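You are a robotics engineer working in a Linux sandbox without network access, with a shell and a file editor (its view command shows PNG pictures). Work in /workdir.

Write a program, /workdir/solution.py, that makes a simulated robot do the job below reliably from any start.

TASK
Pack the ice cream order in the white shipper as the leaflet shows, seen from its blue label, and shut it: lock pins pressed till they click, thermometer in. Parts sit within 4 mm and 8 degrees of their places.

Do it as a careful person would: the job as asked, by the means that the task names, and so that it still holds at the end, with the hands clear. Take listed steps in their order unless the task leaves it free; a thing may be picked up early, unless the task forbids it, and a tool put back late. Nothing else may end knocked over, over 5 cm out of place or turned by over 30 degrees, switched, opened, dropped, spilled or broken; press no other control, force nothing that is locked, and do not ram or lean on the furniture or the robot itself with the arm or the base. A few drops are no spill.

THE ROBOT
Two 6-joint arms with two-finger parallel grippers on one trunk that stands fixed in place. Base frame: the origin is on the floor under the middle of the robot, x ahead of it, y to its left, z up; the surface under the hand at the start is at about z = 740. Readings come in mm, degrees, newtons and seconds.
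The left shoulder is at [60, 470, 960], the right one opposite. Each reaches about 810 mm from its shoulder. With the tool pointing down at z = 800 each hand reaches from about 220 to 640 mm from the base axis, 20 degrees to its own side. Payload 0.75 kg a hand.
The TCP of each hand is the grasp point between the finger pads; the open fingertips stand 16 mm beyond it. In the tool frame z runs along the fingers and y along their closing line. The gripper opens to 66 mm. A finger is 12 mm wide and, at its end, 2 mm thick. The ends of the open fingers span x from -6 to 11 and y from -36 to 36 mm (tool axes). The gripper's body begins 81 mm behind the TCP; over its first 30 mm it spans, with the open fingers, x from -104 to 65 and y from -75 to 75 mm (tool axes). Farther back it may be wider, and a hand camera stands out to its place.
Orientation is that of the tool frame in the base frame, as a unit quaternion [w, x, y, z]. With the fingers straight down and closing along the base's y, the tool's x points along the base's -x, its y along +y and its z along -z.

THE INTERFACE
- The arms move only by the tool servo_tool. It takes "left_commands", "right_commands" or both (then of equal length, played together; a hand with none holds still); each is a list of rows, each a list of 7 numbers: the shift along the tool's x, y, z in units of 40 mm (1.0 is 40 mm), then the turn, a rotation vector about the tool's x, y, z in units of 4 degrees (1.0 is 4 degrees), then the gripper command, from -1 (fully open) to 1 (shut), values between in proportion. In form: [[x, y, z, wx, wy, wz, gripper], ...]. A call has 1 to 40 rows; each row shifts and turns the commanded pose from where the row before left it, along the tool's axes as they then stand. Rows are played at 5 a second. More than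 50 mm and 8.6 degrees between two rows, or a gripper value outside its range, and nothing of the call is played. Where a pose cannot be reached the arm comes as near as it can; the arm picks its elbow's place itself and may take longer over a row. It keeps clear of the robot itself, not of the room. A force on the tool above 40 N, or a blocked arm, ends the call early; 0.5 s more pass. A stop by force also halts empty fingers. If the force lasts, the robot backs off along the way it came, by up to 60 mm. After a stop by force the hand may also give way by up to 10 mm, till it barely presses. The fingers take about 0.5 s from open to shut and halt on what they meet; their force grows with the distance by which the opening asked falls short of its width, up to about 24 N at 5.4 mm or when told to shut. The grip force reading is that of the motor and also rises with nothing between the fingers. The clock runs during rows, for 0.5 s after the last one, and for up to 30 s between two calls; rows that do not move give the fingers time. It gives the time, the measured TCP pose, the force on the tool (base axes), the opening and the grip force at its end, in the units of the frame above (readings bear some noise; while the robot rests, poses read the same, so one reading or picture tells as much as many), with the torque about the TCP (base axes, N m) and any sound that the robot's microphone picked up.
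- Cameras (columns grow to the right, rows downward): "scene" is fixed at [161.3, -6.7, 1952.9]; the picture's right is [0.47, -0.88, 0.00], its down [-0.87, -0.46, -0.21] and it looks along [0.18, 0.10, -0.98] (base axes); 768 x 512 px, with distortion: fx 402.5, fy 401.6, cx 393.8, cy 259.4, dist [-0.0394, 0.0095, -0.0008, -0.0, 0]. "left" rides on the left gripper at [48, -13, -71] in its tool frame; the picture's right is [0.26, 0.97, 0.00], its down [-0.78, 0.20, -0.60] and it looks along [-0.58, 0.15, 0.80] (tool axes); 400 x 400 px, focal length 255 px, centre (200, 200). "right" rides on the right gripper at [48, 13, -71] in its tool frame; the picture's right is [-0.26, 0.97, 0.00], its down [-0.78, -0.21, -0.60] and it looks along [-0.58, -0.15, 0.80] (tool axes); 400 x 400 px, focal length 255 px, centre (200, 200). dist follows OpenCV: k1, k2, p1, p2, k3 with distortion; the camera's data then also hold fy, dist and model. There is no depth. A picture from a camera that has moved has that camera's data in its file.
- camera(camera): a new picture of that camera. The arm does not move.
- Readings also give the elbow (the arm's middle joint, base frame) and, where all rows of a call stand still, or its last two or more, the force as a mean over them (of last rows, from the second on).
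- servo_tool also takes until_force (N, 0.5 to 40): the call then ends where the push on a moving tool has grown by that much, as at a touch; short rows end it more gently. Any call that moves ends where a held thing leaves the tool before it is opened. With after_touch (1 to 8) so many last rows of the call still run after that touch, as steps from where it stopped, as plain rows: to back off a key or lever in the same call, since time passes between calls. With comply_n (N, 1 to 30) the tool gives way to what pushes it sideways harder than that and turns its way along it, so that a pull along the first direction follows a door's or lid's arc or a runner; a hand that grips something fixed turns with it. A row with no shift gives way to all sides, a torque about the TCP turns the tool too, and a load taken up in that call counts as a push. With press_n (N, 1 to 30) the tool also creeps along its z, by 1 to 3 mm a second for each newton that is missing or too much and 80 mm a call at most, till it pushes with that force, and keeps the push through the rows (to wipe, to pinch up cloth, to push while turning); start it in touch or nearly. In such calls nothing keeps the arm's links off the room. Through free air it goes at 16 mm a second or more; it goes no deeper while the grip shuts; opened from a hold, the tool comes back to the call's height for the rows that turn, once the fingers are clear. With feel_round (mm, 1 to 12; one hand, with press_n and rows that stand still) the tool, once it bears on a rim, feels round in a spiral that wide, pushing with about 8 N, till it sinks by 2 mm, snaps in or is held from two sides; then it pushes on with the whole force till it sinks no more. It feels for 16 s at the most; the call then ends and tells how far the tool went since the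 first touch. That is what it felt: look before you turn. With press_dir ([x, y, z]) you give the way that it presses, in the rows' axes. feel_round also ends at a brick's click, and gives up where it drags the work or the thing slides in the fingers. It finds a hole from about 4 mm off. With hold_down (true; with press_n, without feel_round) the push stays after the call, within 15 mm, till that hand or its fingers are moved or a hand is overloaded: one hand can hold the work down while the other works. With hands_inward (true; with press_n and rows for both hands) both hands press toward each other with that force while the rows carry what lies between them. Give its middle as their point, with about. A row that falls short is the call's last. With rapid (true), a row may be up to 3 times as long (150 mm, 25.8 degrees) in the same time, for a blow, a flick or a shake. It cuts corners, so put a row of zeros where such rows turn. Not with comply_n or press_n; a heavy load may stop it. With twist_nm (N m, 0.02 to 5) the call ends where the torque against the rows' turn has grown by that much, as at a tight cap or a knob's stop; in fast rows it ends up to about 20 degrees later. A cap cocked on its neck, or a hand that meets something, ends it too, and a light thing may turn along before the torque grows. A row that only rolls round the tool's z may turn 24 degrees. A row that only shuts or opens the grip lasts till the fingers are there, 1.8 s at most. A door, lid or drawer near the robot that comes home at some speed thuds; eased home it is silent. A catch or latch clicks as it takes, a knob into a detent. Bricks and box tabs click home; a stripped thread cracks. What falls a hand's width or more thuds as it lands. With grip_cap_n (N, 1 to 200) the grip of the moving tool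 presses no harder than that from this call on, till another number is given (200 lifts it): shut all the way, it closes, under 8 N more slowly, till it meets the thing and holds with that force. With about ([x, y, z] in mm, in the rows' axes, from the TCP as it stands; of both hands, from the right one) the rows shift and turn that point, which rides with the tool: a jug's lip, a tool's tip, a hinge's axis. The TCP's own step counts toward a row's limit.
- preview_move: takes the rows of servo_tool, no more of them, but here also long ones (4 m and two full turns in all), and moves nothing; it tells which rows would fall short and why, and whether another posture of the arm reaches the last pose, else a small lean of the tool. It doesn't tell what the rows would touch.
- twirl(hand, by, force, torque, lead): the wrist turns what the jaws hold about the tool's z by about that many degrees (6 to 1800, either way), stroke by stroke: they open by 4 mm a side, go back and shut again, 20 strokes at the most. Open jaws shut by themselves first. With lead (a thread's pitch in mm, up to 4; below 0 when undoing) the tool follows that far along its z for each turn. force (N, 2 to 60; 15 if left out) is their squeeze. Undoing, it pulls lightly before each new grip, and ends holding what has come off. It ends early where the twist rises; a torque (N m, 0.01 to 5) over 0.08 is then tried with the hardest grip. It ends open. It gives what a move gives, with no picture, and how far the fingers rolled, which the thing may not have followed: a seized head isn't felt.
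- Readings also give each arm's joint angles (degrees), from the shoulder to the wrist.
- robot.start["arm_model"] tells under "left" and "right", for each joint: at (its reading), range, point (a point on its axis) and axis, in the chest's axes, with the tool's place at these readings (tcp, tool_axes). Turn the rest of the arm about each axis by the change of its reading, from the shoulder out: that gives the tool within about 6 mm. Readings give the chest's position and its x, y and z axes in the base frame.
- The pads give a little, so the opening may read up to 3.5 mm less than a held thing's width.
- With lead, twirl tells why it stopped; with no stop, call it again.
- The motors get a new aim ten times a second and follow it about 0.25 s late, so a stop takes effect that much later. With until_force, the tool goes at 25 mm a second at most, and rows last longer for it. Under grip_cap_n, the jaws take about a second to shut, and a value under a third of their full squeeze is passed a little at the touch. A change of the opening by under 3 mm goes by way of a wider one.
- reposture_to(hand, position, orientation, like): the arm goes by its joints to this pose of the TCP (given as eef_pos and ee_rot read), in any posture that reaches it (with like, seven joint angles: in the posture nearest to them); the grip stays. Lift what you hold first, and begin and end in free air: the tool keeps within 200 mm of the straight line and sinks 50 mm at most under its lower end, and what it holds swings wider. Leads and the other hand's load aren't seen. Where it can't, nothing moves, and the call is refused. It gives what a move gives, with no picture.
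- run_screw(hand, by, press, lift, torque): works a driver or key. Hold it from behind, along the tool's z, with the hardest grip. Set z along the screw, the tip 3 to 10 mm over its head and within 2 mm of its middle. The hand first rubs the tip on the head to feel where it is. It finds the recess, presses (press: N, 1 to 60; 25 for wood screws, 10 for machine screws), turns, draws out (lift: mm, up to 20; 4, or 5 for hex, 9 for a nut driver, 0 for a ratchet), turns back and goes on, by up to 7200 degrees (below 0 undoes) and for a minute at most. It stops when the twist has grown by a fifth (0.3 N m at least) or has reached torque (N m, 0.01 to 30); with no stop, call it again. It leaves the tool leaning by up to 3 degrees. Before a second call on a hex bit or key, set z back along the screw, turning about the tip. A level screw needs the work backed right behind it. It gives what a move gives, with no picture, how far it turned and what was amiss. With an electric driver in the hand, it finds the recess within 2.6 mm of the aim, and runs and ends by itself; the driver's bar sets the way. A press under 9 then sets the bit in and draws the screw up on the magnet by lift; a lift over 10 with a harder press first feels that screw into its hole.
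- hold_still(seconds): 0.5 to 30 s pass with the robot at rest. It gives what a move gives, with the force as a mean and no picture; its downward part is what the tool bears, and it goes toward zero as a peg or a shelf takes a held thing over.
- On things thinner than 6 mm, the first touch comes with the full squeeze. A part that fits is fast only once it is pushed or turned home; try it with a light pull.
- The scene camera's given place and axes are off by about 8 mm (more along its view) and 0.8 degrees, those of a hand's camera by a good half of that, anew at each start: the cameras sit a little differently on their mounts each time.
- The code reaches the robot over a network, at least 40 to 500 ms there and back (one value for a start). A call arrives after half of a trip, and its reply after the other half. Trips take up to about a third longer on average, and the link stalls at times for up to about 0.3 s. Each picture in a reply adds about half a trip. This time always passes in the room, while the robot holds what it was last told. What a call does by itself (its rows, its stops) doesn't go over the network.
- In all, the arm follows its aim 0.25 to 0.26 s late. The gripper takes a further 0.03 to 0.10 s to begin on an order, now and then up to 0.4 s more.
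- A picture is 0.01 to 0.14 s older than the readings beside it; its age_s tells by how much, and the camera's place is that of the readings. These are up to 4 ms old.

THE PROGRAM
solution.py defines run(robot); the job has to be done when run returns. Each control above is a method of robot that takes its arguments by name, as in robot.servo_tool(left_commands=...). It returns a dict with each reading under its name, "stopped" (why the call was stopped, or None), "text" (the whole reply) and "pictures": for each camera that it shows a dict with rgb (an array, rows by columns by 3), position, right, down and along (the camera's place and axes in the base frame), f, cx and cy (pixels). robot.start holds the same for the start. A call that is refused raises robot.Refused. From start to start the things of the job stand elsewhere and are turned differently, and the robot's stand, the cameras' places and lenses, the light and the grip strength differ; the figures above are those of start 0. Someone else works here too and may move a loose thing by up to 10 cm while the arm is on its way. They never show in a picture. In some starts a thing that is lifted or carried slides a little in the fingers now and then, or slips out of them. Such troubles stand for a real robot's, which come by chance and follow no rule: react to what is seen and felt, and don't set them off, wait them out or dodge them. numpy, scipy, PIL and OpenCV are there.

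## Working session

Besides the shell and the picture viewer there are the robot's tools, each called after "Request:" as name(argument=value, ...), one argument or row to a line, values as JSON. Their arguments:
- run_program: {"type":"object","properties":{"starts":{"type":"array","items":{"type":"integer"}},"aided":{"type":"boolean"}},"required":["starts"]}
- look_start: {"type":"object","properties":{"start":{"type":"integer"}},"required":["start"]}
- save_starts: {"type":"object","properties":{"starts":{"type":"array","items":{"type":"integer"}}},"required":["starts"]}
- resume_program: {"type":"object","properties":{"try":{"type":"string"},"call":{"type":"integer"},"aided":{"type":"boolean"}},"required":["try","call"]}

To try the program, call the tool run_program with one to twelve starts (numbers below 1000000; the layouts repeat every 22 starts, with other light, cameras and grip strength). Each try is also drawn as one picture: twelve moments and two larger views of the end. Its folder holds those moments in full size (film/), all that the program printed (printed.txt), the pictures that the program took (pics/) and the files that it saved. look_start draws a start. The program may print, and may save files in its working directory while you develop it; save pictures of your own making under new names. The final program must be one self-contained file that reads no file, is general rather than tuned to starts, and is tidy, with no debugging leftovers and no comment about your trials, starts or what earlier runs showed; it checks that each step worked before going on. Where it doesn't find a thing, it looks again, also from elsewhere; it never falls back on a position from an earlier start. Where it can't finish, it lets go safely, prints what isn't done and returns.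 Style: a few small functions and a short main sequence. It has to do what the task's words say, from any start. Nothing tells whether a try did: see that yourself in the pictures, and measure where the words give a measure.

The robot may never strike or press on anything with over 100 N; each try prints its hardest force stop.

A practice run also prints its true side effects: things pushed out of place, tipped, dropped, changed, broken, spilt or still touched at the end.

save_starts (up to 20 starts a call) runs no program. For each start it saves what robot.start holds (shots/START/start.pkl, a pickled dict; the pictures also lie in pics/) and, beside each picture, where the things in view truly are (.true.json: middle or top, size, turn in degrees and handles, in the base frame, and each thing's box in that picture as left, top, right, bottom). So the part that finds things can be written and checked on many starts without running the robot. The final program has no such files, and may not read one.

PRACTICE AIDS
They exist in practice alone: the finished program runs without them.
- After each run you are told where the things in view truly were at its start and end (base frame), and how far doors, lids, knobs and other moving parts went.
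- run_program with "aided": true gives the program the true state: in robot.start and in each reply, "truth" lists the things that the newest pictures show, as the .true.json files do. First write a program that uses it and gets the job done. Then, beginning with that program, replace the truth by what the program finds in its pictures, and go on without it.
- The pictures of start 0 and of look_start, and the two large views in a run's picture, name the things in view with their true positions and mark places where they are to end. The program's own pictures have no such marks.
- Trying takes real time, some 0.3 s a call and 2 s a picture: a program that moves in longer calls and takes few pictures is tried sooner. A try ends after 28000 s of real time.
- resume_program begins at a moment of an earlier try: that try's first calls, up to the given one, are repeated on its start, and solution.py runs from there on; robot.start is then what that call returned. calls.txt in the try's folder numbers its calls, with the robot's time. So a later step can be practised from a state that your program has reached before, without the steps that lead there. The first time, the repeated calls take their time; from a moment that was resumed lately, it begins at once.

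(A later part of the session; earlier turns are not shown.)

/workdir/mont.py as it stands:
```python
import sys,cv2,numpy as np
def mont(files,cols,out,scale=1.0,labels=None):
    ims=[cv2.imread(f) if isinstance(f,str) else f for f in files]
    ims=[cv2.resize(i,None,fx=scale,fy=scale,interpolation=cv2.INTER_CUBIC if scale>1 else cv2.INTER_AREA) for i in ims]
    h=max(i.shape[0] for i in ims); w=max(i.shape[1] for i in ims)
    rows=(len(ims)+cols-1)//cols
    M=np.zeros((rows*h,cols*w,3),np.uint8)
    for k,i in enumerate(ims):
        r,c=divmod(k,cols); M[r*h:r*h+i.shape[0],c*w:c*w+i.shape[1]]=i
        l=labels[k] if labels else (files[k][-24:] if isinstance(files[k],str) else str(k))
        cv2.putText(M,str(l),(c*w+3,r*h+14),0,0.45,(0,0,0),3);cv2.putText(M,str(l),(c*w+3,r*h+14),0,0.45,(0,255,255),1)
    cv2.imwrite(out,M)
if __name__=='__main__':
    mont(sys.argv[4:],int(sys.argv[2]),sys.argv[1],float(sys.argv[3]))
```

```bash
cd /workdir && cat src/l_* src/z_* dev/hooks.py dev/ed.py dev/load.py dev/ideal.py
```

```text
# ---------------------------------------------------------------- pulling the shipper within reach

BACK = 740.0  # the table beyond this is left to the leaflet
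FOOTPRINT = SHIPPER.shape.points[(SHIPPER.shape.points[:, Z] < 1) | (abs(SHIPPER.shape.points[:, X]) > 187)][::3]
FINGER_ROOM = Shape([block(-25, 25, -40, 40, 0, 90)])


def flat_poses(spots):
    """Poses on the table for rows of x, y and yaw."""
    return at(spots[..., 0], spots[..., 1], TABLE) @ about(Z, spots[..., 2])


def packing_cost(world, poses):
    """How hard it would be to fill the open seats with the shipper at each pose."""
    total = np.zeros(len(poses))
    for seat in world.open_seats():
        if seat.kind.spins != ROUND:
            choices = [grasp for grasp in seat.kind.grasps if carry(seat.local @ grasp.pose, PALM_POINTS)[:, Z].min() > 101]
            total += np.minimum(np.min([effort(arm, seat.kind, choices, poses @ seat.local, seat.depth + 5)[1].min((1, 2))
                                        + (arm is world.right and seat.kind is not BRICK) * 20
                                        for arm in world.arms], 0), 30)
    return total


def cheapest_spot(seed, free, cost):
    """The cheapest free spot about a seed, found by drawing ever closer samples."""
    spots = seed[None]
    for spread in ([90, 90, 15], [25, 25, 6], [8, 12, 3], [3, 6, 1]):
        tries = np.vstack([spots, spots[RANDOM.integers(len(spots), size=8000)] + RANDOM.normal(0, spread, (8000, 3))])
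        tries = tries[free(tries, 5)][:300]
        spots = tries[np.argsort(cost(tries))[:6]] if len(tries) else spots
    return spots[0]


def drag_route(world, movable):
    """Poses along a free way to where the shipper is easiest to pack; none if it stands well enough."""
    pose, first = world.shipper.pose, world.dividers[0]
    terrain = Terrain(world.parts(world.shipper, *movable) + [(FINGER_ROOM, first.pose)] * (not first.home))
    start = np.r_[pose[:2, 3], to_step(pose)[5]]

    def free(spots, margin):
        points = carry(flat_poses(spots), FOOTPRINT)
        trodden = (abs(carry(inv(pose), points)[..., :2]) < SHIPPER.shape.high[:2] + 20).all(-1)
        allowed = (points[..., X] > world.room[0][X]) & (points[..., X] < BACK) & (points[..., Y] < world.room[1][Y])
        return ((terrain.height(points, margin) == TABLE) & (trodden | allowed)).all(-1)

    def cost(spots):
        return packing_cost(world, flat_poses(spots)) + norm((spots - start) / [150, 150, 60], axis=1)

    goals = np.array([cheapest_spot(start + [0, 0, turn], free, cost) for turn in (0, -90, 90)])
    gains = cost(start[None]) - cost(goals)
    note("berth", start, cost(start[None]), goals[gains.argmax()], gains)  #D
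    nudges = np.array(sorted(grid(range(-80, 81, 4), range(-80, 81, 4), [0]), key=norm))
    for goal in goals[np.argsort(-gains)[:(gains > 2).sum()]]:
        spots = np.linspace(start, goal, int(norm((goal - start) / [20, 20, 6])) + 2)[1:-1]
        fitting = free(spots[:, None] + nudges, 7)
        spots = np.vstack([start, spots + nudges[fitting.argmax(1)], goal])
        if fitting.any(1).all() and free(goal, 5) and abs(np.diff(spots, axis=0)).max() < 40:
            return list(flat_poses(spots[1:]))
    return []


def drag(world, route):
    """Slides the shipper by its wall along the route, as far as one grasp will take it."""
    shipper, poses = world.shipper, np.array([world.shipper.pose, *route])
    corners = carry(poses, SHIPPER.shape.corners[:4])
    holds = carry(poses[1:], [grasp.pose[:3, 3] for grasp in SHIPPER.grasps])
    twists = abs(np.cross(corners[1:, None] - holds[:, :, None], unit(np.diff(corners, axis=0))[:, None])[..., Z].mean(2))
    strains = {arm: taking(arm, shipper, poses, world.terrain(shipper)) for arm in world.arms}
    count = max(np.isfinite(np.maximum.accumulate(costs)).sum(0).max() for costs in strains.values())
    if count < 2:
        raise Trouble("the shipper is out of reach")
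    costs = {arm: strains[arm][:count].max(0) + twists[:count - 1].mean(0) / 40 for arm in world.arms}
    arm = min(costs, key=lambda arm: costs[arm].min())
    seize(world, arm, shipper, cheapest_grasp(shipper, costs[arm]))
    tool = at(z=1.5) @ arm.pose
    for pose in [*poses[1:count], poses[count - 1]]:
        tool = pose @ inv(shipper.pose) @ tool
        arm.slide(raised(arm, tool, 0), 5, learn=False)
        shipper.put(pose)
        shipper.loosen(5, 3)
        confirm(world, arm, shipper)
        note("dragged", to_step(inv(pose) @ shipper.pose), to_step(inv(tool) @ arm.pose), arm.width)  #D
        if abs(arm.width - 18) > 7 or norm((arm.pose - tool)[:3, 3]) > 12:
            break
    withdraw(arm)
    shipper.loosen(3, 1.5)
    confirm(world, arm, shipper)


def draw_near(world):
    """Pulls the shipper closer if the arms could not pack it where it is; small things in its way go aside first."""
    for _ in range(5):
        if world.berth and max(world.berth.misfit(world.shipper.pose)) < 6:
            return
        small = [thing for thing in world.cups + world.pins + [world.thermometer] if not thing.home]
        route = drag_route(world, small + [thing for thing in world.things if thing.home])
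        if not route:
            break
        world.reserved = [(SHIPPER.shape, pose) for pose in route]
        swept = Terrain(world.reserved)
        for thing in small:
            if thing.parent is not world.rack and swept.height(carry(thing.pose, thing.shape.corners), 10).max() > TABLE:
                bring(world, thing, free_places(world, thing, world.arms)[0])
        world.reserved = []
        checkpoint(world, "drag")  #D
        drag(world, route)
    world.berth = Place(SHIPPER, None, world.shipper.pose, 0)


# ---------------------------------------------------------------- the job

def set_aside(world, arm):
    """Puts what an arm holds down in a free place."""
    places = free_places(world, arm.held, [arm])[:30]
    if not places:
        raise Trouble(f"there is no room to set the {arm.held.name} down")
    put(world, arm, min(places, key=lambda place: spins_at(world, arm, place).min()))


def recover(world):
    """Sets things straight after a mishap: the hands clear and empty, and everything found."""
    for arm in world.arms:
        if not arm.held and arm.opening < OPEN:
            withdraw(arm)
    for thing in world.things:
        if not thing.found:
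            find_again(world, thing)
    for arm in world.arms:
        if arm.held:
            set_aside(world, arm)


def fill(world, seat):
    """Puts a part in its seat, and tries anew after a mishap."""
    for _ in range(6):
        try:
            recover(world)
            draw_near(world)
            spare = [thing for thing in world.things if thing.kind is seat.kind and not thing.home]
            thing = max(spare, key=lambda thing: thing.middle[Y])
            bring(world, thing, seat)
            thing.home = seat
            verdict(world, thing, seat)  #D
            return
        except Trouble as trouble:
            print(f"Mishap: {trouble}.")
            note("MISHAP", trouble)  #D
            checkpoint(world, "mishap")  #D
    raise Trouble("one step went wrong too often")


def run(robot):
    robot = Logged(robot)  #D
    world = World(robot)
    resume(robot, world)  #D
    try:
        if world.room is None:  #D
          survey(world)
        while world.open_seats():
            fill(world, world.open_seats()[0])
    except Trouble as trouble:
        print(trouble)
        note("TROUBLE", trouble)  #D
    for arm in world.arms:
        step_back(world, arm)
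    finish(world)  #D


# ---- development hooks
import pickle, time, os, traceback
np.set_printoptions(precision=2, suppress=True, linewidth=190)
MOVES = []
_LOG = {"t": 0, "calls": 0, "pic": 0, "t0": time.time(), "file": None}


def note(*a):
    a = [round(float(v), 2) if isinstance(v, (float, np.floating)) else v for v in a]
    print(f"[{_LOG['calls']} {_LOG['t']:.0f}s]", *a, file=_LOG["file"], flush=True)


def _bodies(w): return w.things + [w.scene, w.left.camera, w.right.camera, w.left, w.right]


def snapshot(w):
    B = _bodies(w); ix = lambda b: None if b is None else B.index(b)
    return dict(mean=w.belief.mean.copy(), cov=w.belief.cov.copy(), room=w.room, berth=w.berth and w.berth.local, clicked=[t.clicked for t in w.things],
                things=[(t.base, ix(t.parent), t.found, t.home and w.seats.index(t.home)) for t in w.things], scene=w.scene.base,
                arms=[dict(bias=a.bias.copy(), friction=a.friction.copy(), command=a.command, opening=a.opening, angles=a.angles, width=a.width,
                           held=ix(a.held), grasp=a.grasp and vars(a.grasp)) for a in w.arms])


def restore(w, s):
    B = _bodies(w); w.belief.mean, w.belief.cov, w.room, w.scene.base = s["mean"].copy(), s["cov"].copy(), s["room"], s["scene"]
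    w.berth = None if s.get("berth") is None else Place(SHIPPER, None, s["berth"], 0)
    for t, c in zip(w.things, s.get("clicked", [])): t.clicked = c
    for t, (base, p, f, h) in zip(w.things, s["things"]):
        t.base, t.parent, t.found = base, None if p is None else B[p], f
        t.home = None if h is None else w.seats[h]
    for a, d in zip(w.arms, s["arms"]):
        vars(a).update(d); a.held = None if d["held"] is None else B[d["held"]]; a.grasp = d["grasp"] and Grasp(**d["grasp"])


class Logged:
    def __init__(s, robot):
        s.robot, s.start, s.Refused, s.world, s.truth = robot, robot.start, robot.Refused, None, robot.start.get("truth")
        os.makedirs("d", exist_ok=True); _LOG["file"] = open("notes.txt", "w")
        if RESUME: s.start = pickle.load(open(f"/workdir/runs/{RESUME.split(':')[0]}/d/start.pkl", "rb"))
        pickle.dump(dict(s.start), open("d/start.pkl", "wb"))

    def __getattr__(s, name):
        def call(**kw):
            _LOG["calls"] += 1
            r = getattr(s.robot, name)(**kw); _LOG["t"] = r.get("time", _LOG["t"]); s.truth = r.get("truth") or s.truth
            if name == "camera":
                _LOG["pic"] = _LOG["calls"]
                pickle.dump(dict(cam=kw["camera"], pic=r["pictures"][kw["camera"]], state=snapshot(s.world), truth=s.truth), open(f"d/{_LOG['calls']}.pkl", "wb"))
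            elif name != "preview_move":
                odd = {k: v for k, v in r.items() if not k.startswith(("left_", "right_", "chest", "left j", "right j")) and k not in ("text", "time", "pictures", "truth", "stops so far", "stopped") and v is not None}
                if odd: note("REPLY", name, odd)
            return r
        return call


def tag(w, t): return t.name[:2] + t.name.split()[-1][:2] * (" " in t.name) + str(w.things.index(t))


def seen(w, view):
    note("look", "L" if view.camera is w.left.camera else "R" if view.camera is w.right.camera else "S",
         " ".join(f"{tag(w, t)}:{s * 100:.0f}{'!' * bool(s < MATCH)}" for t, s in view.shares.items() if s is not None))
    s = snapshot(w); s["cov"] = s["cov"][:1, :1]
    pickle.dump(s, open(f"d/{_LOG['pic']}.after.pkl", "wb")); view.number = _LOG["pic"]


def checkpoint(w, what):
    note("CHECKPOINT", what); pickle.dump(snapshot(w), open(f"d/cp{_LOG['calls']}.pkl", "wb"))


def keep_views(w, views): pickle.dump([(getattr(v, "number", None), v.pose) for v in views], open("d/views.pkl", "wb")); checkpoint(w, "views")


def report(w):
    for t in w.things:
        c = [q for q in w.robot.truth or [] if all(k in q["name"] for k in t.name.split())]
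        if c and t.found:
            q = min(c, key=lambda q: norm(q["centre"] - t.middle))
            note("truth", tag(w, t), t.middle - q["centre"], (to_step(t.pose)[5] - q["yaw"] + 90) % 180 - 90)


def finish(w):
    pickle.dump(MOVES, open("d/moves.pkl", "wb")); note("END real", round(time.time() - _LOG["t0"]), "cpu", round(time.process_time()))


def resume(robot, w):
    robot.world = w
    if RESUME:
        run, n = RESUME.split(":"); restore(w, pickle.load(open(f"/workdir/runs/{run}/d/cp{n}.pkl", "rb"))); _LOG["calls"] = int(n)


def verdict(w, t, seat):
    T = w.robot.truth or []; S = [q for q in T if "insulated" in q["name"]]; c = [q for q in T if all(k in q["name"] for k in t.name.split())]
    if S and c:
        P = at(*S[0]["centre"][:2], 740) @ about(Z, S[0]["yaw"]); m = carry(P @ inv(w.shipper.pose) @ seat.pose, t.shape.middle); q = min(c, key=lambda q: norm(q["centre"] - m))
        note("VERDICT", t.name, P[:3, :3].T @ (q["centre"] - m), "tilt", q["tilt"])
    else: note("VERDICT", t.name)
def sub(f,a,b):
    import glob
    f=glob.glob(f'/workdir/src/{f}_*.py')[0] if len(f)==1 else f
    s=open(f).read();assert s.count(a)==1,(f,s.count(a),a);open(f,'w').write(s.replace(a,b))
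def cut(f,a,b,new):
    import glob
    f=glob.glob(f'/workdir/src/{f}_*.py')[0];s=open(f).read();i=s.index(a);j=s.index(b,i) if b else len(s);open(f,'w').write(s[:i]+new+s[j:])
import glob,sys,pickle,time,json,os
sys.path.insert(0,'/workdir')
from mont import mont
for _f in sorted(glob.glob('/workdir/src/*.py')): exec(compile(open(_f).read(),_f,'exec'))
np.set_printoptions(precision=2,suppress=True,linewidth=170)
def draw(view,items,s=2,screens=()):
    im=cv2.resize(np.clip(view.image[:,:,::-1],0,255).astype(np.uint8),None,fx=s,fy=s,interpolation=cv2.INTER_CUBIC)
    c,_=cv2.findContours(cv2.resize(view.clear.astype(np.uint8),None,fx=s,fy=s),cv2.RETR_LIST,cv2.CHAIN_APPROX_NONE);cv2.drawContours(im,c,-1,(0,255,255),1)
    for k,(shape,pose,*col) in enumerate(items):
        m=Marks(view,shape,pose,[(a[0],a[1]) for j,a in enumerate(items) if j!=k],2000)
        for u in view.project(carry(pose,m.points[:m.count])): cv2.circle(im,tuple(np.round(((u+.5)*s-.5)*16).astype(int)),12 if s<3 else 30,col[0] if col else (0,255,0) if shape is PIN.shape else (0,0,255),-1,cv2.LINE_AA,4)
    return im
exec(open('/workdir/dev/hooks.py').read())
class Fake:
    def __init__(s,run):
        s.dir=glob.glob(f'/workdir/runs/{run}')[0];s.start=pickle.load(open(s.dir+'/d/start.pkl','rb'));s.truth=s.start.get('truth')
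    def camera(s,camera): return {'pictures':{camera:s.pic}}
def seen(w,view): print(" ".join(f"{tag(w, t)}:{s * 100:.0f}" for t, s in view.shares.items() if s is not None))
def load(run,n,after=False):
    r=Fake(run);w=World(r);e=pickle.load(open(f'{r.dir}/d/{n}.pkl','rb'));r.pic=e['pic'];r.truth=e['truth'];f=f'{r.dir}/d/{n}.after.pkl'
    restore(w,pickle.load(open(f,'rb')) if after and os.path.exists(f) else e['state'])
    w.belief.cov=e['state']['cov'].copy()
    return w,{'left':w.left,'right':w.right,'scene':None}[e['cam']]
def loadcp(run,n):
    r=Fake(run);w=World(r);restore(w,pickle.load(open(f'{r.dir}/d/cp{n}.pkl','rb')));return w
def numbers(run): return sorted(int(os.path.basename(f)[:-4]) for f in glob.glob(f'/workdir/runs/{run}/d/[0-9]*.pkl') if 'after' not in f)
def scatter(x,y,c,title,w=400,h=260):
    im=np.full((h,w,3),255,np.uint8);x=np.array(x,float);y=np.array(y,float);(x0,x1),(y0,y1)=(x.min(),x.max()),np.percentile(y,[0.3,99.7])
    for a,b,k in zip(x,y,c): cv2.circle(im,(int(40+(a-x0)/(x1-x0)*(w-50)),int(h-20-(b-y0)/(y1-y0)*(h-40))),2,(0,0,220) if k>0 else (220,0,0) if k<0 else (0,160,0),-1)
    for t,p in ((title,(60,12)),('%.1f'%y1,(0,24)),('%.1f'%y0,(0,h-20)),('%.1f'%((y0+y1)/2),(0,h//2)),('%.1f'%x0,(35,h-4)),('%.1f'%x1,(w-45,h-4))): cv2.putText(im,t,p,0,.42,(0,0,0))
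    return im
# world built from the truth of a saved start
exec(open('/workdir/dev/load.py').read())
def ideal(s):
    class R: start=pickle.load(open(f'/workdir/shots/{s}/start.pkl','rb'))
    w=World(R);T=json.load(open(f'/workdir/shots/{s}/pics/000_scene.true.json'))['things'];used=[]
    for t in w.things:
        c=[q for q in T if all(k in q["name"] for k in t.name.split()) and q not in used]
        if c:
            q=c[0];used.append(q);t.put(at(*q['centre'][:2],q['foot_top_z'][0])@about(Z,q['yaw']));t.found=True
    w.rack.put(w.dividers[0].pose@inv(RACK_SLOTS[0]));w.tray.put(w.bricks[0].pose@inv(TRAY_SLOTS[0]));w.rack.found=w.tray.found=True
    corners = np.vstack([carry(thing.pose, thing.shape.corners) for thing in w.things[:4]])[:, :2]
    w.room = corners.min(0), corners.max(0)
    return w
```

View /workdir/start0/pics/000_scene.png

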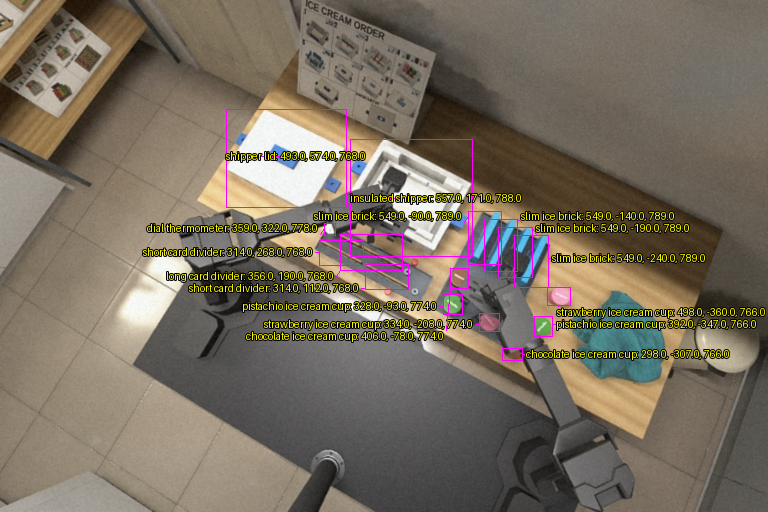

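```bash
cd /workdir && ls runs | tail -30 | tr '\n' ' '; ls runs/017_start4; cat dev/v.py dev/c.sh dev/tfind.py dev/tdrag.py dev/tth.py | head -80; cat mont.py
```

```text
009_start1 010_start1 011_start1 012_start12 012_start14 012_start16 012_start19 012_start2 012_start20 012_start21 012_start4 013_start17 013_start7 014_start7 015_start7 016_start29 016_start7 017_start0 017_start1 017_start12 017_start16 017_start4 017_start5 018_start5 019_start5 020_start5 021_start5 022_start12 022_start5 023_start12 calls.txt
d
film
film.png
notes.txt
pics
printed.txt
solution.py
# usage: v.py RUN "n n n" [cols] [scale]   overlays after the fit -> tmp/a.png (RUN:n picks another run; nb = before fit; nr = raw; n@thing,halfpx[,x,y,z] = zoom)
exec(open('/workdir/dev/load.py').read())
os.system('rm -f /workdir/tmp/a.png')
run=sys.argv[1];ns=sys.argv[2].split() if sys.argv[2]!='all' else [str(n) for n in numbers(run)];ims=[];labels=[]
for n in ns:
    if ':' in n: run,n=n.split(':')
    n,_,z=n.partition('@');k=min(numbers(run),key=lambda m:abs(m-int(n.rstrip('br'))+.1));labels.append(str(k))
    w,arm=load(run,k,n[-1]!='b');v=w.picture(arm);s=6 if z else 2;im=draw(v,w.parts() if n[-1]!='r' else [],s)
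    if z:
        i,*p=z.split(',');t=w.things[int(i)];h=int(p[0]);c=v.project(carry(t.pose,[list(map(float,p[1:])) or t.shape.middle]))[0]
        im=cv2.resize(cv2.getRectSubPix(im,(2*h*s,)*2,tuple((c+.5)*s)),(800,800))
    ims.append(im[::-1,::-1].copy() if arm else im if z else cv2.resize(im,(1200,800))[:,200:1000].copy())
mont(ims,int(sys.argv[3]) if len(sys.argv)>3 else 4,'/workdir/tmp/a.png',float(sys.argv[4])/2 if len(sys.argv)>4 else .5,labels)
#!/bin/bash
# c.sh RUN from to [drop]  : notes between two call numbers
awk -v a=$2 -v b=$3 '{n=substr($1,2)+0} n>=a&&n<=b' /workdir/runs/$1/notes.txt | grep -Ev "${4:-CHECK|misfit|REPLY.*stopped}" | sed -E 's/  */ /g; s/\[ /[/g; s/(\.[0-9])[0-9]/\1/g; s/^\[([0-9]+) [0-9]+s\]/\1/' | cut -c1-170 | head -${5:-45}
exec(open('/workdir/dev/load.py').read())
def dataset(run):
    N=numbers(run);w=loadcp(run,N[-1] if run[:3]!='009' else 34);S=snapshot(w);V=[];T={}
    for n in N:
        for q in pickle.load(open(f'runs/{run}/d/{n}.pkl','rb'))['truth']: T[tuple(q['centre'])]=q
    for n,pose in pickle.load(open(f'runs/{run}/d/views.pkl','rb')):
        w1,arm=load(run,n or N[0],True);v=w1.picture(arm);v.pose=pose;V.append(v)
    return w,V,list(T.values())
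if __name__=='__main__':
  for run in sys.argv[1:] or ['009_start1']+[f'012_start{s}' for s in (2,4,12,14,16,19,20,21)]:
    w,V,T=dataset(run);t0=time.time();print(run)
    for t in w.cups+w.pins+[w.thermometer]:
        f=candidates(w,t,V,AREA);c=[q for q in T if all(k in q["name"] for k in t.name.split())]
        print('  ',tag(w,t),' '.join('%.2f:%d'%(r,min([norm(q['centre']-carry(p,t.shape.middle)) for q in c]+[999])) for r,p in f[:3]),end=' |')
        if f: t.put(f[0][1]);t.found=True
    print(round(time.time()-t0))
exec(open('/workdir/dev/ideal.py').read())
def note(*a): pass
for s in map(int,sys.argv[1:] or range(22)):
    w=ideal(s);print(s,end=' ')
    for k in range(2):
        r=drag_route(w,w.cups+w.pins+[w.thermometer])
        if r: w.shipper.put(r[-1]);print(len(r),to_step(r[-1])[[0,1,5]].round(),end=' ')
        ter=w.terrain(w.thermometer);d=w.dividers[0]
        print('long %.1f'%taking(w.left,d,d.pose,w.terrain(d)).min(),'worst seat %.1f'%max([min(leaving(a,p.kind.grasps,p,ter).min() for a in w.arms) for p in w.seats[:-1]]),end=' | ')
        d.home=w.seats[0]
    print('lid %.1f'%taking(w.left,w.lid,w.lid.pose,w.terrain(w.lid)).min())
__name__='x';exec(open('/workdir/dev/tfind.py').read())
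ims=[]
for run in sys.argv[1:] or ['009_start1']+[f'012_start{s}' for s in (2,4,12,14,16,19,20,21)]:
    w,V,T=dataset(run);t=w.thermometer;q=[q for q in T if 'therm' in q['name']][0];off=w.dividers[0].middle-[q for q in T if 'long' in q['name']][0]['centre']
    for c,k in zip(w.cups,[k for f in CUPS for k in T if f in k['name']]): c.put(at(*k['centre']+off-[0,0,26]));c.found=True
    t0=time.time();f=candidates(w,t,V,AREA);c=q['centre']+off
    print(run,round(time.time()-t0),[(round(float(r),2),carry(p,t.shape.middle).round().astype(int).tolist() if norm(c-carry(p,t.shape.middle))>15 else ('OK',round(p[2,2]),q['tilt'])) for r,p in f[:4]])
    if len(sys.argv)>1: ims+=[cv2.resize(draw(v,w.parts()+[(t.shape,f[0][1],(0,255,0))]),(520,520)) for v in V[1:4]];continue
    for v in V[:4]:
        u=v.project(c[None])[0];k=45*v.lens[0,0]/norm(c-v.pose[:3,3]);ims.append(cv2.resize(cv2.getRectSubPix(v.image.clip(0,255).astype(np.uint8)[:,:,::-1].copy(),(int(2*k),)*2,tuple(np.clip(u,0,767))),(130,130),interpolation=cv2.INTER_CUBIC))
mont(ims,12 if len(sys.argv)<2 else 3,'tmp/a.png',1,['']*len(ims))
import sys,cv2,numpy as np
def mont(files,cols,out,scale=1.0,labels=None):
    ims=[cv2.imread(f) if isinstance(f,str) else f for f in files]
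    ims=[cv2.resize(i,None,fx=scale,fy=scale,interpolation=cv2.INTER_CUBIC if scale>1 else cv2.INTER_AREA) for i in ims]
    h=max(i.shape[0] for i in ims); w=max(i.shape[1] for i in ims)
    rows=(len(ims)+cols-1)//cols
    M=np.zeros((rows*h,cols*w,3),np.uint8)
    for k,i in enumerate(ims):
        r,c=divmod(k,cols); M[r*h:r*h+i.shape[0],c*w:c*w+i.shape[1]]=i
        l=labels[k] if labels else (files[k][-24:] if isinstance(files[k],str) else str(k))
        cv2.putText(M,str(l),(c*w+3,r*h+14),0,0.45,(0,0,0),3);cv2.putText(M,str(l),(c*w+3,r*h+14),0,0.45,(0,255,255),1)
    cv2.imwrite(out,M)
if __name__=='__main__':
    mont(sys.argv[4:],int(sys.argv[2]),sys.argv[1],float(sys.argv[3]))
```

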